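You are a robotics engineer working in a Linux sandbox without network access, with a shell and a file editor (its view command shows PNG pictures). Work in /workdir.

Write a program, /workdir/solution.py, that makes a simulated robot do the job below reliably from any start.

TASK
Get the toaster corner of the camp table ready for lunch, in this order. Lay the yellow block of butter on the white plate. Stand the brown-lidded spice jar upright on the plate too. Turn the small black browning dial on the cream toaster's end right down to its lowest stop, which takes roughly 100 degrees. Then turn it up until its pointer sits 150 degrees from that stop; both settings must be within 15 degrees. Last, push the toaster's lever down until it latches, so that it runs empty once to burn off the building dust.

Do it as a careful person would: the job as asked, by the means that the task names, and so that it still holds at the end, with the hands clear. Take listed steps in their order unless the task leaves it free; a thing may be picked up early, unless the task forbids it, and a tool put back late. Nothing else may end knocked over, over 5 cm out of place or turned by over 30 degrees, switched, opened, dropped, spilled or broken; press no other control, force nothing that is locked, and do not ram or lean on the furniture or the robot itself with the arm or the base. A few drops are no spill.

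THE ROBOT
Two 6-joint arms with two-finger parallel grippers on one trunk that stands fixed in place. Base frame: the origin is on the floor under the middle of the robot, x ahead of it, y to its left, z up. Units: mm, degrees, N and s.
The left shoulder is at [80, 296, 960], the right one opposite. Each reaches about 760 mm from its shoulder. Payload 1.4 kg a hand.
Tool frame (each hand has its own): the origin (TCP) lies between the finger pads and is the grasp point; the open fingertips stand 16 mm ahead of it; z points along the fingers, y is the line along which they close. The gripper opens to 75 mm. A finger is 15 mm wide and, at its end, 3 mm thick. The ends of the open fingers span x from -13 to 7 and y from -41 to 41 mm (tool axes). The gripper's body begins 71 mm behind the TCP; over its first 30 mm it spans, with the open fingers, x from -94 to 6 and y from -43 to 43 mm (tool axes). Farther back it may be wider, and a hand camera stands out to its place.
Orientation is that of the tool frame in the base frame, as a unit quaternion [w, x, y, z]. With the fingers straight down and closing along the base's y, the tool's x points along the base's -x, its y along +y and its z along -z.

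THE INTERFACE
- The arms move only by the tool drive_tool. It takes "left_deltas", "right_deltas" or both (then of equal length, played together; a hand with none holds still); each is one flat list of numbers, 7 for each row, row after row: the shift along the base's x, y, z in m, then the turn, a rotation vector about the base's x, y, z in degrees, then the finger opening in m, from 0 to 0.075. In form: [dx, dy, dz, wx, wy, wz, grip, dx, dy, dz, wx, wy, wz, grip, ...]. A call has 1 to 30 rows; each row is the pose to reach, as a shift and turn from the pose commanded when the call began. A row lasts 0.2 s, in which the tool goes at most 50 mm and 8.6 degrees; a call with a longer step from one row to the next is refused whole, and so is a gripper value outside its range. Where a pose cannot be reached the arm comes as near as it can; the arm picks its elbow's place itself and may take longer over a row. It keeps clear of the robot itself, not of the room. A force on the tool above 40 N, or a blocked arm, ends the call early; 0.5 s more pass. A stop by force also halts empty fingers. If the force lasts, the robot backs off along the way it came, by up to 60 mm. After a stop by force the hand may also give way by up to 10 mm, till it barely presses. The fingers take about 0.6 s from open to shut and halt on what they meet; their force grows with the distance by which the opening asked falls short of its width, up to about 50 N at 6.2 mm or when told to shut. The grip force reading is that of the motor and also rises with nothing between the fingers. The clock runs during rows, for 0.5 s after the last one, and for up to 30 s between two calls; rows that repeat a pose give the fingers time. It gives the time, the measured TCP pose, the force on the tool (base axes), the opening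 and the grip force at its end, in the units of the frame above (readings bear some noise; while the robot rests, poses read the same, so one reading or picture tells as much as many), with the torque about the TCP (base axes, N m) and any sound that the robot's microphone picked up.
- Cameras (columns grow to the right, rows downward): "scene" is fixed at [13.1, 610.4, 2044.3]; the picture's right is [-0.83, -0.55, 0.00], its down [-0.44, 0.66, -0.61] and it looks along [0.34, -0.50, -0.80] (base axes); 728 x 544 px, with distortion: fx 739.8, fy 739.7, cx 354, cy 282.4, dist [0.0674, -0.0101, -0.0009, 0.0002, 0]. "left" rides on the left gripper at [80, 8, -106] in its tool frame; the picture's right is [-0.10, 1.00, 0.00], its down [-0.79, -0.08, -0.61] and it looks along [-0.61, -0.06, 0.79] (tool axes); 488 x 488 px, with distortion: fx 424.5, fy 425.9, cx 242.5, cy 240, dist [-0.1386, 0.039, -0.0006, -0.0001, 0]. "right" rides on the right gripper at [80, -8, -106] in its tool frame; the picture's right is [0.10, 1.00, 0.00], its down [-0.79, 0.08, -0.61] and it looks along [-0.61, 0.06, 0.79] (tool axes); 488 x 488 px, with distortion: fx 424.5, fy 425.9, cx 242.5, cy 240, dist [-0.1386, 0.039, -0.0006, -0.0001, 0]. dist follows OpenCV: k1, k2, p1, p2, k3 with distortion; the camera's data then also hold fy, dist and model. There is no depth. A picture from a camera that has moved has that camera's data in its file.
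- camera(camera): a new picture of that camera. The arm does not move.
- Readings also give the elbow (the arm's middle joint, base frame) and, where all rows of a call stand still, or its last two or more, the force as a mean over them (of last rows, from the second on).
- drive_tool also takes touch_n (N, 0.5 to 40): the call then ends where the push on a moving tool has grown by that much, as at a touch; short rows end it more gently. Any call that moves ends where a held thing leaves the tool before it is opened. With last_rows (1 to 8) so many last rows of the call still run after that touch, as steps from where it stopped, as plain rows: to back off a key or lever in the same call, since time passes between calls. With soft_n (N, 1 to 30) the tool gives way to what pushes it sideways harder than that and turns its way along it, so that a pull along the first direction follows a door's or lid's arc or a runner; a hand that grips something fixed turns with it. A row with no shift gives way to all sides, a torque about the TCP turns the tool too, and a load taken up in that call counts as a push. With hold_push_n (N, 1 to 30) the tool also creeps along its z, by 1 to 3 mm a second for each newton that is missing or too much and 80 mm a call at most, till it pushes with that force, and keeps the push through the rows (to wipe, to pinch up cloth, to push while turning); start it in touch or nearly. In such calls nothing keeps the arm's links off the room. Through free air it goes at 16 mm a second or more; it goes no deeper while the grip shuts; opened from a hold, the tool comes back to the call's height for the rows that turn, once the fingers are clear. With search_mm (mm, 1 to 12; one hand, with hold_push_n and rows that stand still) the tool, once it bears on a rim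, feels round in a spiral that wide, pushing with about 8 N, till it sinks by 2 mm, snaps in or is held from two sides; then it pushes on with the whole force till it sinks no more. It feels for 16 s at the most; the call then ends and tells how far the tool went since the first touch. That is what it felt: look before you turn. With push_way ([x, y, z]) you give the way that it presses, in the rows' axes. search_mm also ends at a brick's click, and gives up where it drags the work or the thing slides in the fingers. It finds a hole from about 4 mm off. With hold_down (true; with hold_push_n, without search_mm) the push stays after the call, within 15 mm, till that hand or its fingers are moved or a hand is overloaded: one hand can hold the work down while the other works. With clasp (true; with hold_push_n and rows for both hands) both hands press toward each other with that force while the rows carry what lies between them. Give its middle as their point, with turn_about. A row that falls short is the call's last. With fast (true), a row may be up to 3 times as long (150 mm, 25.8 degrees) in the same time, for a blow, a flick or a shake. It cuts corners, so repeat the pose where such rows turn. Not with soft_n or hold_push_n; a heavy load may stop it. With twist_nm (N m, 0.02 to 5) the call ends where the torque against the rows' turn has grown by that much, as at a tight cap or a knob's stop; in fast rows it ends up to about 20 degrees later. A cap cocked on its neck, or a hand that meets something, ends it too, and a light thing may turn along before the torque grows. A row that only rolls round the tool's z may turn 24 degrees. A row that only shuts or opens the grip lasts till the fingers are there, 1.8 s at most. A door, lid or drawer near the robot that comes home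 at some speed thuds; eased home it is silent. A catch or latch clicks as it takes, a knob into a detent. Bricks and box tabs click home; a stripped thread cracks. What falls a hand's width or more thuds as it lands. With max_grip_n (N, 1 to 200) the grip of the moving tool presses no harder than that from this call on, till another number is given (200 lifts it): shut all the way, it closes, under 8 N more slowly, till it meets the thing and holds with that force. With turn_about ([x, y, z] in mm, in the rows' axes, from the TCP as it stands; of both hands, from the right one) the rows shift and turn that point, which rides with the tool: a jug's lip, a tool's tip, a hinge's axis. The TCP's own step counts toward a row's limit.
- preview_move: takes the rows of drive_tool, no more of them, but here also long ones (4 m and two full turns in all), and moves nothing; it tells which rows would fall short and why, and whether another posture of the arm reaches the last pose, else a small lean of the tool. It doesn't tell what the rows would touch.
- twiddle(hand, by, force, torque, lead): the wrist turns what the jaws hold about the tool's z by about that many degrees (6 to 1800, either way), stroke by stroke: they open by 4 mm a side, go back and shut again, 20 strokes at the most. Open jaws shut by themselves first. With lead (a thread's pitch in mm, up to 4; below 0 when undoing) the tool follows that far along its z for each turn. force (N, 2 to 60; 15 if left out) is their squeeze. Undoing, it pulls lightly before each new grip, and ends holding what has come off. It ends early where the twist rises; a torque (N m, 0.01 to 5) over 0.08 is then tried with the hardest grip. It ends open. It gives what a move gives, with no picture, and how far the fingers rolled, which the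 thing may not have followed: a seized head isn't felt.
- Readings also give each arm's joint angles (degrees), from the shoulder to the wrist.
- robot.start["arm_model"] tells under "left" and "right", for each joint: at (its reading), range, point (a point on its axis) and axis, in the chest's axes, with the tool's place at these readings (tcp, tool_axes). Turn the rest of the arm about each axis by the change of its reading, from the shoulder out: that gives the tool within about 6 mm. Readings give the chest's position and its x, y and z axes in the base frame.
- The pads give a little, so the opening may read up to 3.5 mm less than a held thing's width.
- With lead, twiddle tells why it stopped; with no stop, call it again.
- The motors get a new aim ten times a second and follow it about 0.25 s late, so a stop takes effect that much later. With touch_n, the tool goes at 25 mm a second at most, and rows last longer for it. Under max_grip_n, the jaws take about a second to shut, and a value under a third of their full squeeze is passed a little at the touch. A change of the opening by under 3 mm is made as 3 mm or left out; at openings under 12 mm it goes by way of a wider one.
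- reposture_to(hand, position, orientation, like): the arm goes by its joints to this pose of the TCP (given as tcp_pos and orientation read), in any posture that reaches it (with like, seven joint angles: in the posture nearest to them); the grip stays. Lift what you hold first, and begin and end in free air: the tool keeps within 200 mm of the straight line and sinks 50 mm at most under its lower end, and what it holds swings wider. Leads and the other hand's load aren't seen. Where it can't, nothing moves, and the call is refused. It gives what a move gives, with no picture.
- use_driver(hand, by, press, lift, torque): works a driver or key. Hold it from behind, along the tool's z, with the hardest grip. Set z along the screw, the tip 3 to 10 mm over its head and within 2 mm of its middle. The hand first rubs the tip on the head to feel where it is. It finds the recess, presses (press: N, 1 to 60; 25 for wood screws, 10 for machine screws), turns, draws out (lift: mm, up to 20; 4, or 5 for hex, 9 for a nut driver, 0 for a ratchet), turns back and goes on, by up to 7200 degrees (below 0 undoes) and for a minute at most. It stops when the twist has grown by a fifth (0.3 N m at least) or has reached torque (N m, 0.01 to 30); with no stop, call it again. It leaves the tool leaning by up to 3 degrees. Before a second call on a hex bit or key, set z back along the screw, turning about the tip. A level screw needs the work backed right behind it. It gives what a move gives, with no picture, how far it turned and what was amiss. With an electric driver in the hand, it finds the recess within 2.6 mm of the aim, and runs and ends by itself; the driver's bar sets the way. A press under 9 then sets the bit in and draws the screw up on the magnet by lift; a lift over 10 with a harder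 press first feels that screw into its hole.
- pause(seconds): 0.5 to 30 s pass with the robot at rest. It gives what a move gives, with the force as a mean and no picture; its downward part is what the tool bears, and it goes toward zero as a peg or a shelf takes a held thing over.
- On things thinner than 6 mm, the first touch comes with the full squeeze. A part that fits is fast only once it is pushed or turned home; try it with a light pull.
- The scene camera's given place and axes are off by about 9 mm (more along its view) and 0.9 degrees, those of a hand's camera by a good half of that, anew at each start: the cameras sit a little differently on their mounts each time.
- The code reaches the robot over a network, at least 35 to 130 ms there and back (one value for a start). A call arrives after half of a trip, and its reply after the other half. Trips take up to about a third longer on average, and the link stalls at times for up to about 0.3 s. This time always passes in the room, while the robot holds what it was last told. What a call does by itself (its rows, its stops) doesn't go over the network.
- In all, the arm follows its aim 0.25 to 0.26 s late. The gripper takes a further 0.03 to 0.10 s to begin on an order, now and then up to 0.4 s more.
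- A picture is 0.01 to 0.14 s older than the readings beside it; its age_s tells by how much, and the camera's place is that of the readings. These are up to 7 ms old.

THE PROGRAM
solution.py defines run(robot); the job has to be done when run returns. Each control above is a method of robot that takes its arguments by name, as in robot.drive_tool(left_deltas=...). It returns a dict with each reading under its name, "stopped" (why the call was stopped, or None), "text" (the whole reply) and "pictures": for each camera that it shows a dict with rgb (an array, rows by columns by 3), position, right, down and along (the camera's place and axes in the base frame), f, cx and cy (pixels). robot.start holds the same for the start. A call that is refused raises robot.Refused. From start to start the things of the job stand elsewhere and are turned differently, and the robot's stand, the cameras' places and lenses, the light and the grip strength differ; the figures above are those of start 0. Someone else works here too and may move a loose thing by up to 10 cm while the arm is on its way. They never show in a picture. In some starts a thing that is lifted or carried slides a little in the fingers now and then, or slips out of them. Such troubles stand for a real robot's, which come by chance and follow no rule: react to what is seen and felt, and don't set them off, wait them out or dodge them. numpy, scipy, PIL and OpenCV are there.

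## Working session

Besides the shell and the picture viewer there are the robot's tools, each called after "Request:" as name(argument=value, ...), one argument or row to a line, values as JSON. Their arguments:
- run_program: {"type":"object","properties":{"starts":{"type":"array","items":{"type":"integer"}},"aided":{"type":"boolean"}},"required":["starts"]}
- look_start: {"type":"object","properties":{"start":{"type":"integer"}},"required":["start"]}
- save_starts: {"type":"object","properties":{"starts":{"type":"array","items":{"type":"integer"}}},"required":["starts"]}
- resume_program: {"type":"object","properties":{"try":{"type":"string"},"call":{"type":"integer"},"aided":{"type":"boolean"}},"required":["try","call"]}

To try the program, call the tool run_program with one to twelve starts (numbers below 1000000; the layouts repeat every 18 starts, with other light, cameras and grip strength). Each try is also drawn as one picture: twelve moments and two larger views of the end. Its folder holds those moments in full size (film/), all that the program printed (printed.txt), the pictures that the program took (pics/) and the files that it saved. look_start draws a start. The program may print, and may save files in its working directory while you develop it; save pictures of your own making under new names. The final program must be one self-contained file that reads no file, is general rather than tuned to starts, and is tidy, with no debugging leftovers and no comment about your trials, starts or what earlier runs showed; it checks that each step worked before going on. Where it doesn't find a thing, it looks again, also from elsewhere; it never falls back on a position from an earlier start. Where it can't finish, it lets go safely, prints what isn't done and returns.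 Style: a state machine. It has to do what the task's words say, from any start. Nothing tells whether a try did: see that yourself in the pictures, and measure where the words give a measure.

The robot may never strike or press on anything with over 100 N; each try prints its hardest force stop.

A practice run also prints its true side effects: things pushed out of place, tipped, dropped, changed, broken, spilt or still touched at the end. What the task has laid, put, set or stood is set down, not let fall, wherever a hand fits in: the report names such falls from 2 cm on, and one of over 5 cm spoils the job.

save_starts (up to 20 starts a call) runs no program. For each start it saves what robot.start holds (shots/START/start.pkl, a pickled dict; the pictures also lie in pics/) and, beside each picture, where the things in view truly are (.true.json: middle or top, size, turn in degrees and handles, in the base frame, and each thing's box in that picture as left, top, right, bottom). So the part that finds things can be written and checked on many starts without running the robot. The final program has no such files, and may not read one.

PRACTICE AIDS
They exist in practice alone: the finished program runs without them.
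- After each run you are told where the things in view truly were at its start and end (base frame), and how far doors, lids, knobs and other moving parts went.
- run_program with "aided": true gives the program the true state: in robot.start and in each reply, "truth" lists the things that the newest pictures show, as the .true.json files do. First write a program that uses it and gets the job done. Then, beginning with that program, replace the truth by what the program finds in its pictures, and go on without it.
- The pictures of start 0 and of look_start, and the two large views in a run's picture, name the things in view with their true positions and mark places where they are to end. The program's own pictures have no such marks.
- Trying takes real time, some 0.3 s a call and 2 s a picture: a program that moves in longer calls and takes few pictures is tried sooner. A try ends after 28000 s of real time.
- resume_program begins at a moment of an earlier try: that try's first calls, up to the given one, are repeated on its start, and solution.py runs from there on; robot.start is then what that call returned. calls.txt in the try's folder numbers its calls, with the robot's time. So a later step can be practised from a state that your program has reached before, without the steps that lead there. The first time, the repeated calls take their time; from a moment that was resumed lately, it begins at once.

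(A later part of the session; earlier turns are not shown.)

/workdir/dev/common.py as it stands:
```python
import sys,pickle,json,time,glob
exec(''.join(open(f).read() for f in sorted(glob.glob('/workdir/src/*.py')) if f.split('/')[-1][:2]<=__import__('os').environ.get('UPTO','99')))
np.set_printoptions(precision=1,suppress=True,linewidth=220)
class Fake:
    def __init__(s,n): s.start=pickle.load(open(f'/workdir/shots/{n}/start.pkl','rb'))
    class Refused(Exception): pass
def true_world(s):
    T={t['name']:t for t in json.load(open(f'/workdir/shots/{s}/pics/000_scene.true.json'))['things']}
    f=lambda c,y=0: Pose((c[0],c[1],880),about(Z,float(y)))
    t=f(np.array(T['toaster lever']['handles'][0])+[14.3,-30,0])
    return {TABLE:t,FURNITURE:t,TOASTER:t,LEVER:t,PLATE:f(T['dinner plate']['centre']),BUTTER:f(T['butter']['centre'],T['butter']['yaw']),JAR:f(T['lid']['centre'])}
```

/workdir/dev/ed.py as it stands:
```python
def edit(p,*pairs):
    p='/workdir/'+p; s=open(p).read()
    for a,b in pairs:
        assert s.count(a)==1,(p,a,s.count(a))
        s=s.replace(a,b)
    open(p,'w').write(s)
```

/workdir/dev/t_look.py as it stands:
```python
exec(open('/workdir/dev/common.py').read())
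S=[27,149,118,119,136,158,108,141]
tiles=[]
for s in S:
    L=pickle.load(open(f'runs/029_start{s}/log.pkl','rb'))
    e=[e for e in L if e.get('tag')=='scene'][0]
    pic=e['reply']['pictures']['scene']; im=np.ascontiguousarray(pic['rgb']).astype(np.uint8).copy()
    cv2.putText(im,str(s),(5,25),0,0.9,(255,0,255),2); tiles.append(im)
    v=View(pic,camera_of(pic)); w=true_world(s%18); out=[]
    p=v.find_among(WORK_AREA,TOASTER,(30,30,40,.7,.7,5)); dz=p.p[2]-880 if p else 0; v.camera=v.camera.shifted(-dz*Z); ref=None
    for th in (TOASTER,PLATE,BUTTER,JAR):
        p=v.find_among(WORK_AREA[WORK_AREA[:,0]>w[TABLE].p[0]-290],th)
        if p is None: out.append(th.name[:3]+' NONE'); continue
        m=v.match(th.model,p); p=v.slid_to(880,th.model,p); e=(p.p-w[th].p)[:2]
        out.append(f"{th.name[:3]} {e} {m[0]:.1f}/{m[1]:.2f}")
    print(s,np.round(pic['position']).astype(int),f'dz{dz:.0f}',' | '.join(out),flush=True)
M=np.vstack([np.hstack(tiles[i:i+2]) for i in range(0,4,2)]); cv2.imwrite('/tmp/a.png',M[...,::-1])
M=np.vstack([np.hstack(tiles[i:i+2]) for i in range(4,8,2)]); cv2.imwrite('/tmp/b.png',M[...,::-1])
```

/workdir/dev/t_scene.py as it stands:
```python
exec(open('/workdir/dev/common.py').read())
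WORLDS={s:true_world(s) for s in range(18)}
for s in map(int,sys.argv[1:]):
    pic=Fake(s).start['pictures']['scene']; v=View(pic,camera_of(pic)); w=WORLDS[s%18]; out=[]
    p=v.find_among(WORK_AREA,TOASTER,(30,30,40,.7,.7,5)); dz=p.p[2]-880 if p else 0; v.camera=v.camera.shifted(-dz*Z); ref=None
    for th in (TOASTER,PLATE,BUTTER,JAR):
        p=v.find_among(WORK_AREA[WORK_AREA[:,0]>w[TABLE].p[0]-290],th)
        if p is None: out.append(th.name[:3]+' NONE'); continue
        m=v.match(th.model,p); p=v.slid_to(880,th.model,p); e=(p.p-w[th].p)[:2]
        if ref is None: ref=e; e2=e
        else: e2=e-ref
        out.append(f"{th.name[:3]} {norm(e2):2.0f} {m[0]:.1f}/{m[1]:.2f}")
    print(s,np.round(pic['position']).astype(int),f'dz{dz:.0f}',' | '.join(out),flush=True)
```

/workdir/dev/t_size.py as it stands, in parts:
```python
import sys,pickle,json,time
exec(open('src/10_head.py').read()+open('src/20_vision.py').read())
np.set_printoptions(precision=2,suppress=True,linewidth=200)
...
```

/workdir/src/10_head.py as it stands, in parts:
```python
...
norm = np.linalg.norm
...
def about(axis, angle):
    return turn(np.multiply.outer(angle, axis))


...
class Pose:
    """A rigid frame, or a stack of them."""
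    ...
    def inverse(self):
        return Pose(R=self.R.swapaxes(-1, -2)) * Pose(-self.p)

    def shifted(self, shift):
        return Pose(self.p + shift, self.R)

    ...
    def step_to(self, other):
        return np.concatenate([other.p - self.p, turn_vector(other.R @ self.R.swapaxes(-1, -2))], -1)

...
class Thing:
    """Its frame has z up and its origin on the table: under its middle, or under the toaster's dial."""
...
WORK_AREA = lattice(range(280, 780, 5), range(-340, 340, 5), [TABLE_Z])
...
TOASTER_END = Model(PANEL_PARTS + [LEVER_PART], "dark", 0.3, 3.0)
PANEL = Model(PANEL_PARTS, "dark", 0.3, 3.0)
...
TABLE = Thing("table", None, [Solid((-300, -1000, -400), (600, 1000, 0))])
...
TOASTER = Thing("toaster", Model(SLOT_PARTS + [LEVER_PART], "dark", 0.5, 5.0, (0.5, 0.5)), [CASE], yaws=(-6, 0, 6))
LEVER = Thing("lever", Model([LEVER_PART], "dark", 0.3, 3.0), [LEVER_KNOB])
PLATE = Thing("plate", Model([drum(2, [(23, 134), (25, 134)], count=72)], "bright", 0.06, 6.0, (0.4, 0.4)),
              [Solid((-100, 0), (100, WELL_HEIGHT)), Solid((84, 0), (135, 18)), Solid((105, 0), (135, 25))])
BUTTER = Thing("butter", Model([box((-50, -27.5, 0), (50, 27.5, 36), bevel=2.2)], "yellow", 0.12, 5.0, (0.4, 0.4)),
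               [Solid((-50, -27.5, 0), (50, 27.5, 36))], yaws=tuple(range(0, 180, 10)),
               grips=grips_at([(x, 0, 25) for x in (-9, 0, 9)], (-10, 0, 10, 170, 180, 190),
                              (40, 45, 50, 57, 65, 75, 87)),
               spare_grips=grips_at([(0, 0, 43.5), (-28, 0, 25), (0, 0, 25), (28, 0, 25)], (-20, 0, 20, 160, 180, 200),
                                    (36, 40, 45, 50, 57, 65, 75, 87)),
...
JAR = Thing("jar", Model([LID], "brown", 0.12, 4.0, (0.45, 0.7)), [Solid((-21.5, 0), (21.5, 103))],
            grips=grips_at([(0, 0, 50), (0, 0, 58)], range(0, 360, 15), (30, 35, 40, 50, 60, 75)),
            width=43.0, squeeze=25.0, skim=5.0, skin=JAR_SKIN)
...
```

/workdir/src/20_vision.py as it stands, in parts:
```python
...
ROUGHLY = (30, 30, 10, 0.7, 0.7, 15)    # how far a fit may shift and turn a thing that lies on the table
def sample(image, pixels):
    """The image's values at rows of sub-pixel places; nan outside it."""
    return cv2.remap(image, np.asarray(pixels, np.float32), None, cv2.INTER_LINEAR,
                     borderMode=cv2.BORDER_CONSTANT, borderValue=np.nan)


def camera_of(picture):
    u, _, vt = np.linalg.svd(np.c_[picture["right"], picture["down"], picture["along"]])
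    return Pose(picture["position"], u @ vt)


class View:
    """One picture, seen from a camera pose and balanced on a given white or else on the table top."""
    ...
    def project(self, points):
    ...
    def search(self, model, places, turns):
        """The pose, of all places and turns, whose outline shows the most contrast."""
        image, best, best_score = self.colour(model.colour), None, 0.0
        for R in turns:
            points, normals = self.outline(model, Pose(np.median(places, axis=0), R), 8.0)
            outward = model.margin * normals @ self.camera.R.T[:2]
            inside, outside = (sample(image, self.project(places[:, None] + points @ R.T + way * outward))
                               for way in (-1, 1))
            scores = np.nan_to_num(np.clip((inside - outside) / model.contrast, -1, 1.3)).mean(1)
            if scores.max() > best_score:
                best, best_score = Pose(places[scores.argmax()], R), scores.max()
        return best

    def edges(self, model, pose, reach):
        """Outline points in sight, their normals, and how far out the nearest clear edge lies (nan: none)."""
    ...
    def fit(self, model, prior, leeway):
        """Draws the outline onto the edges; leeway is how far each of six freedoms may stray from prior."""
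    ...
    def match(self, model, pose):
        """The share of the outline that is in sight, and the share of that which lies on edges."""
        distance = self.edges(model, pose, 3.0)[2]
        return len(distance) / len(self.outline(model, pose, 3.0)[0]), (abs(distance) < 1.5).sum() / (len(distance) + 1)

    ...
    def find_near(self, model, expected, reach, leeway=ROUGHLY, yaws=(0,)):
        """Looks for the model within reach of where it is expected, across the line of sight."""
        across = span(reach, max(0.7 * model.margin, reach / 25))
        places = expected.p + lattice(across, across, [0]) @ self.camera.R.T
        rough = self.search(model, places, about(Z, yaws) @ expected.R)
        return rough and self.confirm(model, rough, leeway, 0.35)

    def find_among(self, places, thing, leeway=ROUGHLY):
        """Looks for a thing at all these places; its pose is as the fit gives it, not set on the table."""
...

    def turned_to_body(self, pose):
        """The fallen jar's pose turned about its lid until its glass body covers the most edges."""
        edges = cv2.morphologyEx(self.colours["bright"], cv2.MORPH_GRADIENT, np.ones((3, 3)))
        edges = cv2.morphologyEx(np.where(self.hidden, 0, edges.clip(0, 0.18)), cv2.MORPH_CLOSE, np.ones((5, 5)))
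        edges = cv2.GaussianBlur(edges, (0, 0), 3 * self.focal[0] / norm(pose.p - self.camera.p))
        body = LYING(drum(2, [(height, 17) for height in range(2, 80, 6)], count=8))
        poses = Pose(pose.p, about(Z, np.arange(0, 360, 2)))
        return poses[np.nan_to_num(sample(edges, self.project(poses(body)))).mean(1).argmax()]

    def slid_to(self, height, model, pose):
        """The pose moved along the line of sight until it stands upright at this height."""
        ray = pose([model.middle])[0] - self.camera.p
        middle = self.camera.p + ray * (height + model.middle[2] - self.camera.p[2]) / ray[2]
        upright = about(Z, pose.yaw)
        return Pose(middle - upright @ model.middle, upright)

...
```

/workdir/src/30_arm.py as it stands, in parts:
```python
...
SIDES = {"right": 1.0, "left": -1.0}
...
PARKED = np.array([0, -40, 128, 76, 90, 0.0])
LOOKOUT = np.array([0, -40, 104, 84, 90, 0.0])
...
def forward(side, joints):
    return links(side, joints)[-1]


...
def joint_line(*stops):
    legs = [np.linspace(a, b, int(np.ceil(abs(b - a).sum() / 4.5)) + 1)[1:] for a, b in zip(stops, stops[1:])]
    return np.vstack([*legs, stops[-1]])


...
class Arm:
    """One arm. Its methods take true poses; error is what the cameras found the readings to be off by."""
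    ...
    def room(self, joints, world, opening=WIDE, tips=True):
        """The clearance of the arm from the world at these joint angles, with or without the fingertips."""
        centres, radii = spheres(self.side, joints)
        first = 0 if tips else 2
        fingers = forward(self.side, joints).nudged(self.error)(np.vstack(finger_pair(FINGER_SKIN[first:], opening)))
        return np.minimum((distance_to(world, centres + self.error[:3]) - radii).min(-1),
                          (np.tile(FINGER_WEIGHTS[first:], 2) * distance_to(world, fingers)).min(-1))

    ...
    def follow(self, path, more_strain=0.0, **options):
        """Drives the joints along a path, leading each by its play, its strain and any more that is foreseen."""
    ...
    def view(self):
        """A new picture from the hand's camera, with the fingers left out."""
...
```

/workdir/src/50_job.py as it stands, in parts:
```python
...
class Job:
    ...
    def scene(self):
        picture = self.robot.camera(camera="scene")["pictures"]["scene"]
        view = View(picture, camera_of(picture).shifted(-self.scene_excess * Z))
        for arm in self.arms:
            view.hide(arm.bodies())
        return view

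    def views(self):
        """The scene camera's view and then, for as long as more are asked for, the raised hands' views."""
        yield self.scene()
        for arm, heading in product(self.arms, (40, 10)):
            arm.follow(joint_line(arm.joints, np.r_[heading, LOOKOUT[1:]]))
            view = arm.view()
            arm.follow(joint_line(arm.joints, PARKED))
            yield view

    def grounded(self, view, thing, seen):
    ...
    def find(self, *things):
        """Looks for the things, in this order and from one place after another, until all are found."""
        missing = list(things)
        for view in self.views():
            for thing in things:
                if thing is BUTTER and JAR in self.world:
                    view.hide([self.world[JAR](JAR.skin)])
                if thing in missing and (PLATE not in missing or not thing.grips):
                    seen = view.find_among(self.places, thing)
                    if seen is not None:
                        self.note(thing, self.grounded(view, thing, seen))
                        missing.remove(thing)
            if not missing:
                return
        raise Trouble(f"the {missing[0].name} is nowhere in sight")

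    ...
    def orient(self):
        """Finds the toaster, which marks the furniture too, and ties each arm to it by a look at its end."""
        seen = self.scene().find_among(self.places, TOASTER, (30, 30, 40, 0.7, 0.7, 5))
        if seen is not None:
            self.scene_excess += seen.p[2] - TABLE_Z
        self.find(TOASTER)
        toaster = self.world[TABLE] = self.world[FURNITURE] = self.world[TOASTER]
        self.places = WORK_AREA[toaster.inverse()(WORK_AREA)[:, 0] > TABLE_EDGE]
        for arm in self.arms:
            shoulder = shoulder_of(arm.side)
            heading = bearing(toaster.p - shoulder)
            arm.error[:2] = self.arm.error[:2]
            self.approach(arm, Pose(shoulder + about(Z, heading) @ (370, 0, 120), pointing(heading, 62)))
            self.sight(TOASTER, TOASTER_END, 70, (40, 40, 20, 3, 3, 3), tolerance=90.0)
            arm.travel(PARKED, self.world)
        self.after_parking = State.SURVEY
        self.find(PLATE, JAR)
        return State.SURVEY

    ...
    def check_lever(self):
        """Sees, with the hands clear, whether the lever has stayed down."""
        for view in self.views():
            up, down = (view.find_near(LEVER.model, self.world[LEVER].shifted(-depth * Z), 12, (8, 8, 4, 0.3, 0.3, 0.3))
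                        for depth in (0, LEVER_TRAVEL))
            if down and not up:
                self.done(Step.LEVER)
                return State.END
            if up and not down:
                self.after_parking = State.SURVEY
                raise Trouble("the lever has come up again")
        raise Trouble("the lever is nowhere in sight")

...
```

View /tmp/a.png

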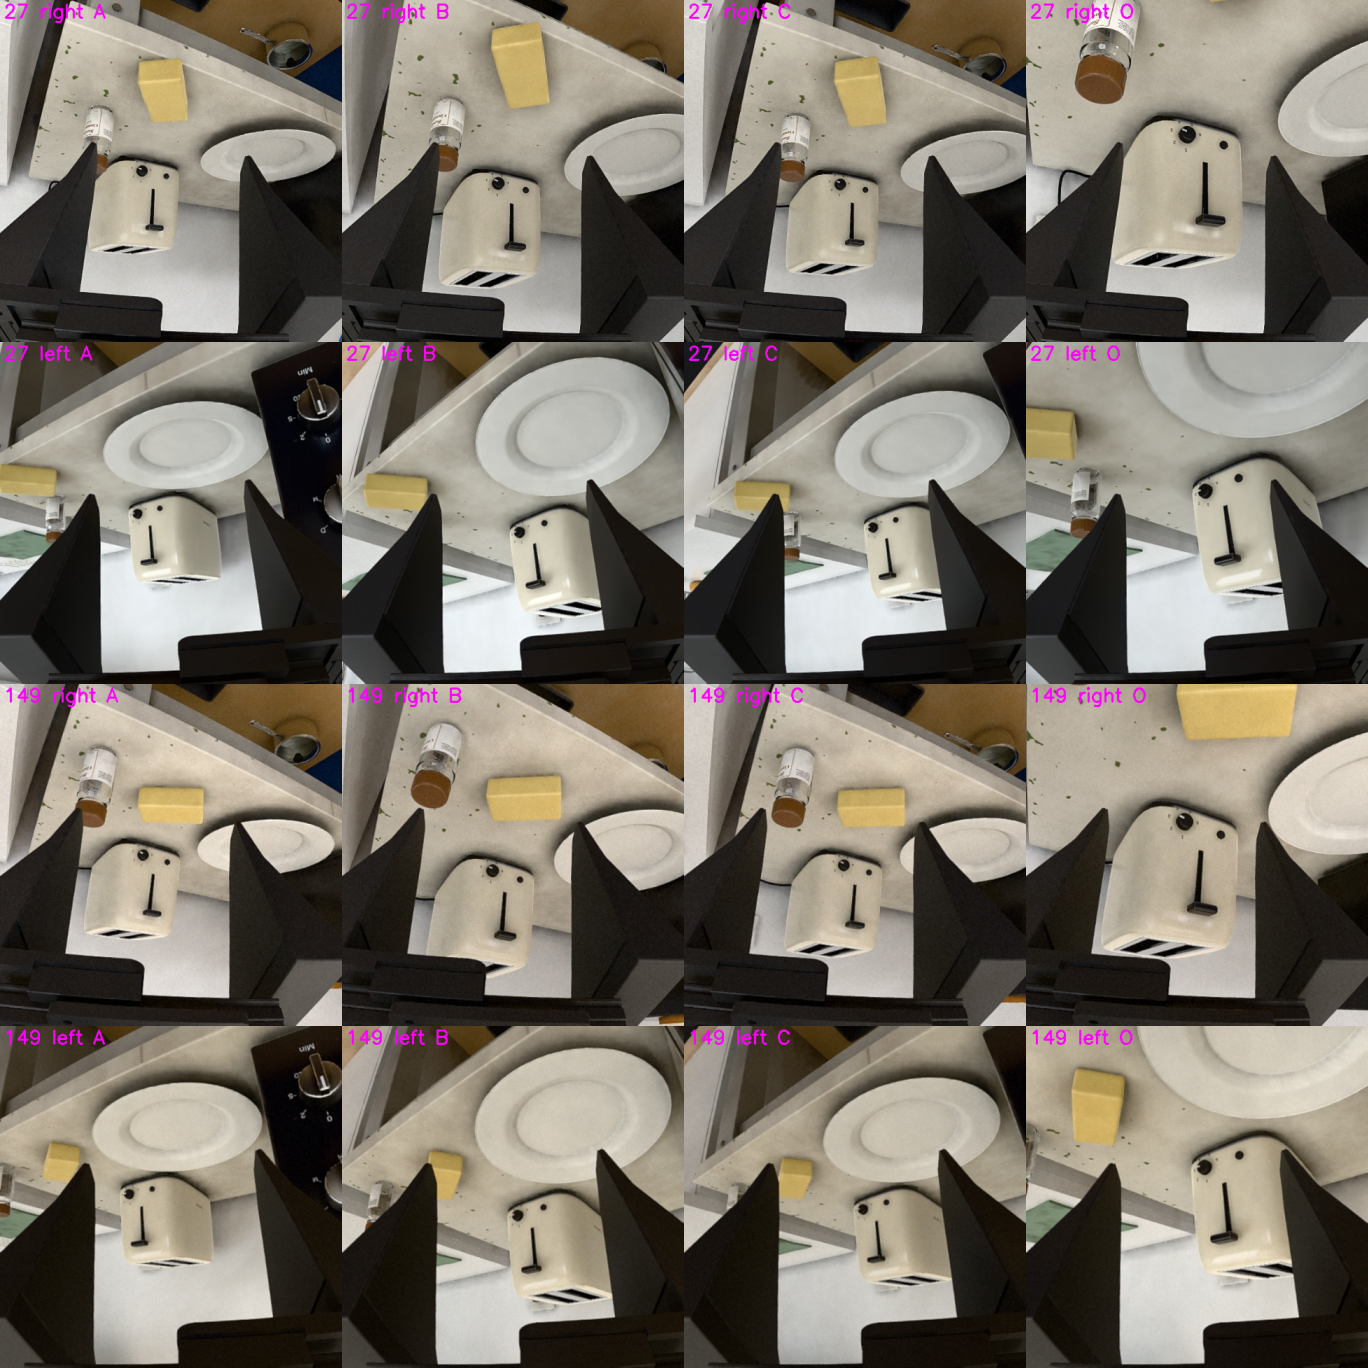

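```bash
cd /workdir && python3 - <<'EOF'
import json
for s in range(18):
    T={t['name']:t for t in json.load(open(f'/workdir/shots/{s}/pics/000_scene.true.json'))['things']}
    print(s,[(k,T[k].get('yaw'),[round(c) for c in T[k]['centre'][:2]]) for k in ('toaster lever','dinner plate')])
EOF
cat > dev/t_anchor.py <<'EOF'
exec(open('/workdir/dev/common.py').read())
END=Thing("end",TOASTER_END,[],yaws=(-6,0,6))
def handview(e,arm,white):
    pic=e['reply']['pictures'][arm]; cam=Pose(*e['camera']); v=View(pic,cam,white)
    return v,pic
for s in [27,149,118,119,136,158,108,141]:
    L=pickle.load(open(f'runs/029_start{s}/log.pkl','rb')); w=true_world(s%18)
    start=pickle.load(open(f'runs/029_start{s}/start.pkl','rb'))
    class R: pass
    R.start=start
    for arm in SIDES:
        a=Arm(R,arm)
        for e in L:
            if e.get('tag') in ('A','B','C') and e['arm']==arm:
                R.camera=lambda camera: e['reply']
                a.reply=e['reply']; v=a.view(); out=[]
                cam0=v.camera
                for mark,model,lee in ((PLATE,PLATE.model,(40,40,25,4,4,.1)),(TOASTER,PANEL,(40,40,20,3,3,3))):
                    v.camera=cam0
                    seen=v.find_near(model,w[mark],70,lee)
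                    if seen is None: out.append(mark.name+' NONE'); continue
                    v.camera=w[mark]*seen.inverse()*v.camera
                    o=f"{mark.name[:3]}[{(w[mark].step_to(seen)).round().astype(int)}]"
                    for th,key in ((END,TOASTER),(PLATE,PLATE),(BUTTER,BUTTER),(JAR,JAR)):
                        if key is mark: continue
                        p=v.find_among(WORK_AREA[WORK_AREA[:,0]>w[TABLE].p[0]-275],th)
                        if p is None: o+=f' {th.name[:3]} --'; continue
                        p=v.slid_to(880,th.model,p); o+=f" {th.name[:3]} {norm((p.p-w[key].p)[:2]):2.0f}"
                        if th is END: o+=f"/{p.yaw:.0f}"
                    out.append(o)
                print(s,arm[0],e['tag'],' | '.join(out),flush=True)
EOF
python3 dev/t_anchor.py
```

```text
0 [('toaster lever', None, [721, 0]), ('dinner plate', 180.0, [460, 180])]
1 [('toaster lever', None, [771, 0]), ('dinner plate', 175.0, [498, 170])]
2 [('toaster lever', None, [771, 50]), ('dinner plate', 180.0, [510, 230])]
3 [('toaster lever', None, [821, 50]), ('dinner plate', 180.0, [560, 230])]
4 [('toaster lever', None, [771, 50]), ('dinner plate', 93.0, [512, 184])]
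5 [('toaster lever', None, [721, -50]), ('dinner plate', 90.0, [466, 120])]
6 [('toaster lever', None, [771, 0]), ('dinner plate', -3.0, [473, 115])]
7 [('toaster lever', None, [821, -50]), ('dinner plate', 92.0, [568, 109])]
8 [('toaster lever', None, [771, 50]), ('dinner plate', 180.0, [510, 230])]
9 [('toaster lever', None, [721, -50]), ('dinner plate', 180.0, [460, 130])]
10 [('toaster lever', None, [771, 0]), ('dinner plate', 2.0, [472, 143])]
11 [('toaster lever', None, [771, 50]), ('dinner plate', 91.0, [495, 162])]
12 [('toaster lever', None, [821, 50]), ('dinner plate', 180.0, [560, 230])]
13 [('toaster lever', None, [821, 50]), ('dinner plate', -2.0, [524, 221])]
14 [('toaster lever', None, [721, 50]), ('dinner plate', -175.0, [426, 234])]
15 [('toaster lever', None, [771, -50]), ('dinner plate', 180.0, [510, 130])]
16 [('toaster lever', None, [771, -50]), ('dinner plate', 178.0, [500, 123])]
17 [('toaster lever', None, [771, 50]), ('dinner plate', 180.0, [510, 230])]Traceback (most recent call last):
  File "/workdir/dev/t_anchor.py", line 16, in <module>
    a.reply=e['reply']; v=a.view(); out=[]
                          ~~~~~~^^
  File "<string>", line 626, in view
  File "<string>", line 552, in gap
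KeyError: 'right_opening'
```

```bash
cd /workdir && sed -i "s/a.reply=e\['reply'\]; v=a.view()/v=a.view()/" dev/t_anchor.py && python3 dev/t_anchor.py
```

```text
27 r A pla[[ -5  -7 -14  -3   0   0]] end  3/2 but  6 jar -- | toa[[ 4  1 -8 -2  0  2]] pla  2 but  1 jar --
27 r B pla[[-7 -9 -8 -2 -1  0]] end  5/2 but  8 jar  6 | toa[[-1 -2 -1 -2  0  1]] pla  6 but  3 jar  1
27 r C pla[[ -7  -8 -10  -2  -1   0]] end  3/2 but  7 jar  5 | toa[[ 2 -1 -3 -2  0  1]] pla  5 but  4 jar  0
27 l A pla[[ -9  -1 -22   0   3   0]] end  3/-1 but  4 jar -- | toa[[ -3  -8 -35  -1   2  -2]] pla  7 but 11 jar --
27 l B pla[[-10   3 -13   0   3   0]] end  2/-1 but  4 jar -- | toa[[-10   1 -20  -1   2  -1]] pla  3 but  2 jar --
27 l C pla[[ -9   4 -17   0   3   0]] end  1/-0 but  3 jar  2 | toa[[  0  -3 -29  -1   1  -2]] pla  5 but 11 jar 11
149 r A pla[[-2 11 11  1  0  0]] end  0/1 but  1 jar  2 | toa[[-12   6  11   1   1  -1]] pla 10 but  5 jar  6
149 r B pla[[ 2  7 14  2 -1  0]] end  1/0 but  1 jar  1 | toa[[2 7 9 2 1 0]] pla  4 but  4 jar  5
149 r C pla[[ 2  9 14  2 -1  0]] end  0/0 but  1 jar  2 | toa[[-3  7 12  1  1  0]] pla  8 but  6 jar  8
149 l A pla[[-14  -6 -22   1   3   0]] end  9/-3 but 10 jar 13 | toa[[-12 -18 -38   0   2  -3]] pla  8 but  6 jar 12
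149 l B pla[[-11  -3 -13   1   2   0]] end  8/-2 but  9 jar -- | toa[[-20  -7 -21   0   2  -2]] pla  4 but  3 jar --
149 l C pla[[-12  -4 -16   1   2   0]] end  8/-2 but 10 jar -- | toa[[-10 -15 -30   0   1  -3]] pla  5 but  5 jar --
118 r A pla[[-5  9 11  1  0  0]] end  2/1 but  1 jar  1 | toa[[ 4 15  3  2  0  1]] pla  3 but  4 jar  3
118 r B pla[[-2  7 13  1  0  0]] end  2/0 but  1 jar -- | toa[[-2  8  9  1  1  0]] pla  5 but  5 jar --
118 r C pla[[-1  7 14  1  0  0]] end  3/0 but  2 jar  2 | toa[[3 9 8 1 0 0]] pla  2 but  4 jar  2
118 l A pla[[-22   1 -17   1   3   0]] end 51/-5 but 40 jar -- | toa[[-16  -9 -50   2   1  -3]] pla 16 but 10 jar --
118 l B pla[[-11   3 -16   2   3   0]] end 15/-4 but 14 jar -- | toa[[-26  -4 -29   2   2  -2]] pla  6 but  4 jar --
118 l C pla[[-11   3 -21   3   2   0]] end 14/-3 but 13 jar -- | toa[[-14  -9 -40   1   1  -3]] pla 12 but  8 jar --
119 r A pla[[-9 12 19  1 -1  0]] end  1/1 but  5 jar  6 | toa[[ 0 18 15  1  0  1]] pla  5 but -- jar  7
119 r B pla[[ 0 13 18  2 -1  0]] end  1/1 but  1 jar  3 | toa[[-1 14 16  2  0  0]] pla  6 but  2 jar  5
119 r C pla[[-1 14 20  2 -1  0]] end  0/1 but  1 jar  3 | toa[[-2 14 18  2  0  0]] pla  6 but  4 jar  8
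119 l A pla[[ 12 -16  29   0  -4   0]] end  4/-2 but  6 jar -- | toa[[  4 -16  41   0   0   0]] pla 18 but 15 jar --
119 l B pla[[ 14 -18  22  -1  -4   0]] end  4/-2 but -- jar -- | toa[[  8 -20  35   0  -1   0]] pla 11 but -- jar --
119 l C pla[[ 13 -16  28  -1  -4   0]] end  3/-1 but -- jar -- | toa[[  4 -15  42   0   0   1]] pla 15 but -- jar --
136 r A pla[[-5  8  9  1  0  0]] end  1/1 but  1 jar -- | toa[[ 2 13  2  1  0  1]] pla  2 but  3 jar --
136 r B pla[[-2  4 11  1  0  0]] end  3/0 but  2 jar -- | toa[[-7  3  9  1  1 -1]] pla  7 but  5 jar --
136 r C pla[[-3  7 12  1  0  0]] end  2/0 but  1 jar -- | toa[[-2  9  7  1  1  0]] pla  3 but  3 jar --
136 l A pla[[-20  -1 -15   0   2   0]] end 53/-5 but 42 jar -- | toa[[-14 -13 -46   2   1  -3]] pla 14 but  6 jar --
136 l B pla[[-10   2 -14   2   2   0]] end 16/-4 but 14 jar -- | toa[[-25  -5 -26   2   2  -2]] pla  8 but  6 jar --
136 l C pla[[-10   0 -19   2   2   0]] end 15/-4 but 14 jar -- | toa[[-15 -14 -36   1   1  -3]] pla 10 but  3 jar --
158 r A pla[[ -8  -2 -10  -2  -1   0]] end  5/3 but  4 jar  6 | toa[[-3  6  0 -2  0  1]] pla -- but  5 jar  2
158 r B pla[[-14   3  -2  -1  -1   0]] end 12/2 but  9 jar 13 | toa[[ 2 17  1 -1  0  2]] pla -- but  7 jar  4
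158 r C pla[[-14   3  -1  -1  -1   0]] end  9/2 but  7 jar 11 | toa[[-13   7   9  -1  -1   1]] pla 12 but  5 jar  3
158 l A pla[[-1  1 -4  1  1  0]] end  4/-1 but  5 jar -- | toa[[  9  -6 -15   0   0  -1]] pla  2 but  5 jar 10
158 l B pla[[ 1  0 -2  0  0  0]] end  3/-1 but  4 jar -- | toa[[-2 -1 -3  0  1 -1]] pla -- but  4 jar --
158 l C pla[[ 0  3 -1  0  0  0]] end  3/-1 but  5 jar  5 | toa[[-5  3 -2  0  1  0]] pla  2 but  5 jar  9
108 r A pla[[ 6  4 22  2 -1  0]] end  6/-1 but  5 jar  7 | toa[[17 10 12  2  0  0]] pla  4 but  6 jar  3
108 r B pla[[20 14 11  0 -2  0]] end 11/-1 but 13 jar 17 | toa[[ 4  4 17  2  0 -1]] pla -- but  5 jar  7
108 r C pla[[ 9  3 24  2 -1  0]] end  6/-1 but  6 jar  9 | toa[[17  7 15  2 -1  0]] pla  4 but  7 jar  6
108 l A pla[[ -7   2 -13  -1   2   0]] end  4/1 but  3 jar -- | toa[[  6  -1 -21  -2   1  -1]] pla  6 but  7 jar --
108 l B pla[[-8  2 -7 -1  2  0]] end  5/1 but  3 jar -- | toa[[ -2   3 -11  -2   2   0]] pla  3 but  2 jar --
108 l C pla[[ -7   3 -10  -1   2   0]] end  5/1 but  3 jar -- | toa[[  8  -1 -17  -2   1  -1]] pla  5 but  8 jar --
141 r A pla[[ 2 20 52  3 -4  0]] end  1/1 but  3 jar  1 | toa[[ 4 23 51  2  0 -1]] pla 23 but 30 jar 32
141 r B pla[[16 19 34  1 -4  0]] end  4/-0 but  5 jar  8 | toa[[ 6 17 41  2 -1 -1]] pla -- but 20 jar 20
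141 r C pla[[17 22 38  1 -4  0]] end  4/2 but  9 jar 10 | toa[[ 8 19 46  2 -1 -1]] pla -- but 25 jar 25
141 l A pla[[  0   0 -12   1   1   0]] end  6/-1 but  7 jar  5 | toa[[ -1  -4 -20   1   1  -2]] pla  4 but  4 jar  4
141 l B pla[[ 0  0 -3  1  0  0]] end  6/-2 but  7 jar  6 | toa[[-3 -4 -8  0  1 -2]] pla  2 but  2 jar  2
141 l C pla[[ 0  1 -5  1  0  0]] end  5/-2 but  6 jar  5 | toa[[  2  -6 -11   0   0  -2]] pla  2 but  5 jar  5
```

```bash
cd /workdir && cat > dev/t_anchor.py <<'EOF'
exec(open('/workdir/dev/common.py').read())
END=Thing("end",TOASTER_END,[],yaws=(-6,0,6))
def tie(self, model, pose):
    for reach in (70, 20, 10):
        seen = self.find_near(model, pose, reach, (40, 40, 25, 4, 4, 3))
        if seen is None: return False
        self.camera = pose * seen.inverse() * self.camera
    return True
for s in [27,149,118,119,136,158,108,141]:
    L=pickle.load(open(f'runs/029_start{s}/log.pkl','rb')); w=true_world(s%18)
    start=pickle.load(open(f'runs/029_start{s}/start.pkl','rb'))
    class R: pass
    R.start=start
    for arm in SIDES:
        a=Arm(R,arm)
        for e in L:
            if e.get('tag') in ('A','C') and e['arm']==arm:
                R.camera=lambda camera: e['reply']
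                v=a.view(); out=[]
                cam0=v.camera
                for marks,things in (([(PLATE,PLATE.model)],((END,TOASTER),(TOASTER,TOASTER))),([(TOASTER,PANEL)],[(PLATE,PLATE)]),([(TOASTER,PANEL),(PLATE,PLATE.model)],((BUTTER,BUTTER),(JAR,JAR),(END,TOASTER)))):
                    v.camera=cam0; o=''
                    for mark,model in marks: o+=mark.name[0].upper() if tie(v,model,w[mark]) else '-'
                    for th,key in things:
                        p=v.find_among(WORK_AREA[WORK_AREA[:,0]>w[TABLE].p[0]-275],th)
                        if p is None: o+=f' {th.name[:3]}    --'; continue
                        q=v.slid_to(880,th.model,p); o+=f" {th.name[:3]} {norm((q.p-w[key].p)[:2]):2.0f},{norm((p.p-w[key].p)[:2]):2.0f}"
                        if key is TOASTER: o+=f"/{p.yaw:2.0f}"
                    out.append(o)
                print(s,arm[0],e['tag'],' | '.join(out),flush=True)
EOF
python3 dev/t_anchor.py
```

```text
27 r A P end  4,11/ 2 toa  5, 6/ 2 | T pla  6, 6 | TP but  4, 8 jar    -- end  6, 2/ 0
27 r C P end  3,10/ 2 toa  3, 6/ 2 | T pla  4, 6 | TP but  2,12 jar  1, 3 end  2, 5/ 1
27 l A P end  4, 4/ 0 toa  6, 5/ 1 | T pla  9,22 | TP but 14,22 jar    -- end 14,13/ 3
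27 l C P end  3, 3/-1 toa  2, 4/-1 | T pla  8,24 | TP but  7,13 jar 10,10 end  8, 8/ 2
149 r A P end  1, 1/ 1 toa  2, 1/ 0 | T pla 13, 5 | TP but  5,10 jar 11, 5 end  5, 7/ 2
149 r C P end  1, 2/ 0 toa  1, 3/ 0 | T pla 11, 3 | TP but  3, 6 jar  7, 2 end  3, 2/ 1
149 l A P end  5, 4/-2 toa  4, 5/-1 | T pla  7,24 | TP but 15,23 jar 26,21 end 17,18/ 3
149 l C P end  8, 8/-2 toa  7, 8/-2 | T pla  6,16 | TP but 10,17 jar    -- end 12,12/ 2
118 r A P end  2, 5/ 1 toa  6, 1/ 0 | T pla  5, 5 | TP but  5, 4 jar  8,13 end  7, 1/-1
118 r C P end  4, 1/-0 toa  6, 1/ 0 | T pla  4, 5 | TP but  4, 3 jar  6,11 end  6, 2/-1
118 l A P end 15,14/-3 toa 14,14/-3 | T pla  9,17 | TP but  4,15 jar    -- end  9, 9/ 1
118 l C P end 13,12/-3 toa 13,12/-3 | T pla 10,17 | TP but  6,15 jar    -- end 10,10/ 2
119 r A P end  1, 1/ 1 toa  1, 7/ 0 | T pla  5, 8 | TP but 10, 6 jar  7,14 end  9, 7/-1
119 r C P end  1, 3/ 1 toa  0, 5/ 1 | T pla  8, 8 | TP but 13, 6 jar 11,16 end 10, 8/-1
119 l A P end 12,12/-4 toa 11,14/-3 | T pla 15, 7 | TP but 16,16 jar    -- end 12,11/-4
119 l C P end  5, 5/-2 toa    -- | T pla 13, 9 | TP but    -- jar    -- end  6, 6/-2
136 r A P end  2, 3/ 1 toa  5, 3/ 1 | T pla  9, 7 | TP but  9, 5 jar    -- end 11, 7/-1
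136 r C P end  2, 2/ 0 toa  4, 1/ 0 | T pla  4, 5 | TP but  6, 3 jar    -- end  7, 3/-1
136 l A P end 14,13/-3 toa 14,15/-3 | T pla  7,18 | TP but  4,14 jar    -- end  9,10/ 1
136 l C P end 19,18/-5 toa 19,19/-4 | T pla  7,20 | TP but  2,13 jar    -- end  5, 6/ 1
158 r A P end  5,18/ 3 toa 16,10/ 1 | T pla    -- | TP but  4,10 jar  4, 2 end  6, 7/ 1
158 r C P end  8,12/ 2 toa  6,13/ 2 | T pla 10, 3 | TP but  2,11 jar  4, 3 end  2, 7/ 1
158 l A P end  7, 6/-2 toa  8, 9/-2 | T pla  7,25 | TP but 12,20 jar 18,15 end 18,19/ 3
158 l C P end  8, 7/-2 toa  7, 5/-1 | T pla 10, 6 | TP but  6, 8 jar  7, 9 end  5, 4/-1
108 r A P end  6, 1/-1 toa 12, 3/-1 | T pla  8, 8 | TP but 10, 5 jar 14,15 end 11, 5/-2
108 r C P end  4, 2/-0 toa  8, 1/-0 | T pla  5, 6 | TP but  8, 5 jar 11,13 end  8, 2/-1
108 l A P end  5, 6/ 1 toa  6, 7/ 1 | T pla  7,20 | TP but  9,18 jar    -- end 11,12/ 2
108 l C P end  6, 6/ 1 toa  6,10/ 0 | T pla  8,25 | TP but 12,18 jar    -- end 14,15/ 3
141 r A P end  1, 8/ 0 toa  5, 5/ 1 | T pla  8,11 | TP but  3, 6 jar  4, 2 end  5, 3/-1
141 r C P end  5, 5/ 2 toa    -- | T pla    -- | TP but  7,13 jar  5, 6 end  6,11/ 2
141 l A P end 10,10/-2 toa 10,10/-2 | T pla  6,13 | TP but  4,12 jar  5, 5 end  6, 6/ 1
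141 l C P end  8, 8/-3 toa  7, 9/-3 | T pla  7,22 | TP but  8,15 jar  8, 6 end 10,10/ 1
```

```bash
cd /workdir && S=$(ls shots | sort -n | tr '\n' ' '); echo $S; (python3 dev/t_scene.py $S > /tmp/scene_old.txt &) ; cat > /tmp/t.py <<'EOF'
exec(open('/workdir/dev/common.py').read())
for h in (10,25,40):
    for name in SIDES:
        a=Arm(Fake(0),name); path=joint_line(PARKED,np.r_[h,LOOKOUT[1:]])
        print(h,name,forward(a.side,path[-1]).p,[int(a.room(path,true_world(s)).min()) for s in range(18)])
EOF
python3 /tmp/t.py; sleep 60; wc -l /tmp/scene_old.txt
```

```text
0 1 2 3 4 5 6 7 8 9 10 11 12 13 14 15 16 17 19 20 27 100 101 102 103 104 105 106 107 108 109 110 111 112 113 114 115 116 117 118 119 120 121 122 123 124 125 126 127 128 129 130 131 132 133 134 135 136 137 138 139 140 141 142 143 144 145 146 147 148 149 150 151 152 153 154 155 156 157 158
10 right [ 192.2 -276.7 1096.4] [176, 195, 195, 224, 195, 173, 195, 228, 195, 181, 195, 195, 224, 224, 176, 200, 200, 195]
10 left [ 192.2  276.7 1096.4] [43, 101, 121, 165, 121, 41, 101, 143, 121, 41, 101, 121, 165, 165, 74, 97, 97, 121]
25 right [ 181.6 -243.3 1096.4] [173, 193, 193, 221, 193, 171, 193, 226, 193, 179, 193, 193, 221, 221, 173, 198, 198, 193]
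25 left [ 181.6  243.3 1096.4] [44, 101, 122, 166, 122, 37, 101, 141, 122, 37, 101, 122, 166, 166, 76, 96, 96, 122]
40 right [ 162.8 -213.7 1096.4] [171, 191, 191, 220, 191, 170, 191, 225, 191, 177, 191, 191, 220, 220, 171, 197, 197, 191]
40 left [ 162.8  213.7 1096.4] [44, 102, 123, 167, 123, 35, 102, 141, 123, 35, 102, 123, 167, 167, 78, 95, 95, 123]
51 /tmp/scene_old.txt
```

```bash
cd /workdir && sleep 40; cp -r src /tmp/src_before_tie && python3 - <<'EOF'
exec(open('dev/ed.py').read())
edit('src/20_vision.py',
('''            inside, outside = (sample(image, self.project(places[:, None] + points @ R.T + way * outward))
                               for way in (-1, 1))
            scores = np.nan_to_num(np.clip((inside - outside) / model.contrast, -1, 1.3)).mean(1)
''','''            levels = [sample(image, self.project(places[:, None] + points @ R.T + way * outward))
                      for way in (-1, -0.5, 0.5, 1)]
            steps = np.hstack([levels[0] - levels[3], levels[1] - levels[2]])
            scores = np.nan_to_num(np.clip(steps / model.contrast, -1, 1.3)).mean(1)
'''),
('''    def turned_to_body(self, pose):''','''    def tie(self, model, pose):
        """Moves the camera until it sees the model at this pose, and tells whether it does."""
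        for reach in (70, 15):
            seen = self.find_near(model, pose, reach, (40, 40, 25, 4, 4, 1))
            if seen is None:
                return False
            self.camera = pose * seen.inverse() * self.camera
        return True

    def turned_to_body(self, pose):'''))
edit('src/50_job.py',
('''    def views(self):
        """The scene camera's view and then, for as long as more are asked for, the raised hands' views."""
        yield self.scene()
        for arm, heading in product(self.arms, (40, 10)):
            arm.follow(joint_line(arm.joints, np.r_[heading, LOOKOUT[1:]]))
            view = arm.view()
            arm.follow(joint_line(arm.joints, PARKED))
            yield view
''','''    def views(self, sought=()):
        """The scene camera's view and then, as more are asked for, the raised hands' views, tied to a known thing."""
        yield self.scene()
        for heading, arm in product((25, 40, 10), self.arms):
            arm.follow(joint_line(arm.joints, np.r_[heading, LOOKOUT[1:]]))
            view = arm.view()
            arm.follow(joint_line(arm.joints, PARKED))
            marks = [(model, self.world[thing]) for thing, model in ((PLATE, PLATE.model), (TOASTER, PANEL))
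                     if thing in self.world and thing not in sought]
            if not marks or any(view.tie(*mark) for mark in marks):
                yield view
'''),
('''        for view in self.views():
            for thing in things:''','''        for view in self.views(missing):
            for thing in things:'''),
('''        self.find(TOASTER)
        toaster''','''        self.find(TOASTER, PLATE)
        toaster'''),
('''        self.find(PLATE, JAR)
''','''        self.find(JAR)
'''),
('''            up, down = (view.find_near(LEVER.model, self.world[LEVER].shifted(-depth * Z), 12,''','''            up, down = (view.find_near(LEVER.model, self.world[LEVER].shifted(-depth * Z), 15,'''))
EOF
wc -l /tmp/scene_old.txt; S=$(ls shots | sort -n | tr '\n' ' '); time python3 dev/t_scene.py $S > /tmp/scene_new.txt; diff /tmp/scene_old.txt /tmp/scene_new.txt | grep -c '^>' ; grep NONE /tmp/scene_old.txt; echo; grep NONE /tmp/scene_new.txt; python3 dev/t_look.py
```

```text
80 /tmp/scene_old.txt
32
0 [  13  610 2044] dz-2 toa 11 1.0/0.97 | pla NONE | but  4 1.0/0.96 | jar  3 1.0/0.95
27 [  592 -1416  2034] dz0 toa NONE | pla NONE | but 35 1.0/0.98 | jar  3 1.0/0.95
108 [  34  605 2057] dz6 toa 30 1.0/0.97 | pla NONE | but  4 1.0/0.95 | jar  5 1.0/0.95
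118 [ 176  574 1645] dz3 toa 17 0.9/0.97 | pla NONE | but  6 1.0/0.99 | jar  5 1.0/0.96
119 [ 324  629 1678] dz-1 toa 18 0.9/0.97 | pla NONE | but  9 1.0/0.96 | jar  9 1.0/0.97
126 [-103  609 1979] dz-21 toa 26 1.0/0.97 | pla NONE | but  6 1.0/0.98 | jar  7 1.0/0.95
136 [ 187  606 1616] dz-14 toa 18 1.0/0.97 | pla NONE | but  5 1.0/0.95 | jar  3 1.0/0.96
141 [ 104 -560 1650] dz-13 toa 20 1.0/0.97 | pla  4 1.0/0.99 | but NONE | jar  5 1.0/0.96
144 [ -77  629 1982] dz-21 toa 18 1.0/0.96 | pla NONE | but  5 1.0/0.98 | jar  5 1.0/0.95
158 [ 720  708 2110] dz5 toa 25 1.0/0.95 | pla NONE | but  2 1.0/0.95 | jar  2 1.0/0.95

0 [  13  610 2044] dz-2 toa 11 1.0/0.97 | pla NONE | but  4 1.0/0.96 | jar  3 1.0/0.95
27 [  592 -1416  2034] dz0 toa NONE | pla NONE | but 35 1.0/0.98 | jar  3 1.0/0.95
108 [  34  605 2057] dz6 toa 30 1.0/0.97 | pla NONE | but  4 1.0/0.95 | jar  5 1.0/0.95
119 [ 324  629 1678] dz-1 toa 18 0.9/0.97 | pla NONE | but  9 1.0/0.96 | jar  9 1.0/0.97
126 [-103  609 1979] dz-21 toa 26 1.0/0.97 | pla NONE | but  6 1.0/0.98 | jar  7 1.0/0.95
136 [ 187  606 1616] dz-14 toa 18 1.0/0.97 | pla NONE | but  5 1.0/0.95 | jar  3 1.0/0.96
141 [ 104 -560 1650] dz-13 toa 20 1.0/0.97 | pla  4 1.0/0.99 | but NONE | jar  5 1.0/0.96
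144 [ -77  629 1982] dz-22 toa 17 1.0/0.96 | pla NONE | but  5 1.0/0.98 | jar  5 1.0/0.95
158 [ 720  708 2110] dz5 toa 25 1.0/0.95 | pla NONE | but  2 1.0/0.95 | jar  2 1.0/0.95
27 [  592 -1416  2034] dz0 toa NONE | pla NONE | but [17.3 29.7] 1.0/0.98 | jar [19.3 31.3] 1.0/0.95
149 [  508 -1112  1793] dz-4 toa [19.6 33.8] 1.0/0.51 | pla [17.6 39.9] 1.0/0.99 | but [15.4 28.5] 1.0/0.89 | jar [13.  24.4] 1.0/0.96
118 [ 176  574 1645] dz3 toa [17.1  3.2] 0.9/0.97 | pla [12.5  6. ] 0.5/0.92 | but [12.6  6.5] 1.0/0.99 | jar [12.9  6.3] 1.0/0.96
119 [ 324  629 1678] dz-1 toa [11.7 13.5] 0.9/0.97 | pla [ 9.3 19.1] 0.6/0.99 | but [ 6.2 19.9] 1.0/0.96 | jar [ 5.5 20. ] 1.0/0.97
136 [ 187  606 1616] dz-15 toa [  8.7 -15.8] 1.0/0.97 | pla [  3.6 -15.2] 0.5/0.88 | but [  3.9 -15.9] 1.0/0.99 | jar [  5.1 -16.4] 1.0/0.96
158 [ 720  708 2110] dz5 toa [  3. -25.] 1.0/0.95 | pla [  4. -26.] 1.0/0.68 | but [  2.8 -26.6] 1.0/0.93 | jar [  1.4 -25.7] 1.0/0.95
108 [  34  605 2057] dz6 toa [29.9 -6.2] 1.0/0.97 | pla [ 25. -10.] 1.0/0.74 | but [ 30.5 -10.2] 1.0/0.96 | jar [32.3 -9.9] 1.0/0.95
141 [ 104 -560 1650] dz-13 toa [20.  -4.4] 1.0/0.97 | pla [18.7 -0.4] 1.0/0.99 | but [15.2 -1. ] 1.0/0.76 | jar [15.6 -2.7] 1.0/0.96
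real	2m44.814s
user	2m20.996s
sys	0m27.591s
```

```bash
cd /workdir && cat > /tmp/t.py <<'EOF'
exec(open('/workdir/dev/common.py').read())
s=27
L=pickle.load(open(f'runs/029_start{s}/log.pkl','rb'))
e=[e for e in L if e.get('tag')=='scene'][0]
pic=e['reply']['pictures']['scene']
v=View(pic,camera_of(pic)); w=true_world(s%18)
places=WORK_AREA[WORK_AREA[:,0]>w[TABLE].p[0]-290]
r=v.search(PLATE.model,places,about(Z,PLATE.yaws)); print(r.p, w[PLATE].p)
p=v.fit(PLATE.model,r,ROUGHLY); print(p.p,v.match(PLATE.model,p))
q=v.fit(PLATE.model,w[PLATE].shifted([17,30,0]),ROUGHLY); print(q.p,v.match(PLATE.model,q))
S=7; tiles=[]
for P in (r,p,q):
    im=cv2.resize(np.ascontiguousarray(pic['rgb']).astype(np.uint8),None,fx=S,fy=S,interpolation=cv2.INTER_CUBIC)
    pts,n,d=v.edges(PLATE.model,P,3.0)
    for u,dd in zip(v.project(P(pts)),d): cv2.circle(im,tuple(((u+0.5)*S).astype(int)),2,(0,255,0) if abs(dd)<1.5 else (255,0,0),-1)
    tiles.append(im[245*S:335*S,350*S:480*S])
cv2.imwrite('/tmp/a.png',cv2.resize(np.hstack(tiles),None,fx=.55,fy=.55,interpolation=cv2.INTER_AREA)[...,::-1])
EOF
python3 /tmp/t.py
```

```text
[480. 175. 880.] [460. 130. 880.]
[480.7 177.4 879.7] (1.0, np.float64(0.27586206896551724))
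[481.6 158.3 893.2] (1.0, np.float64(0.875))
```

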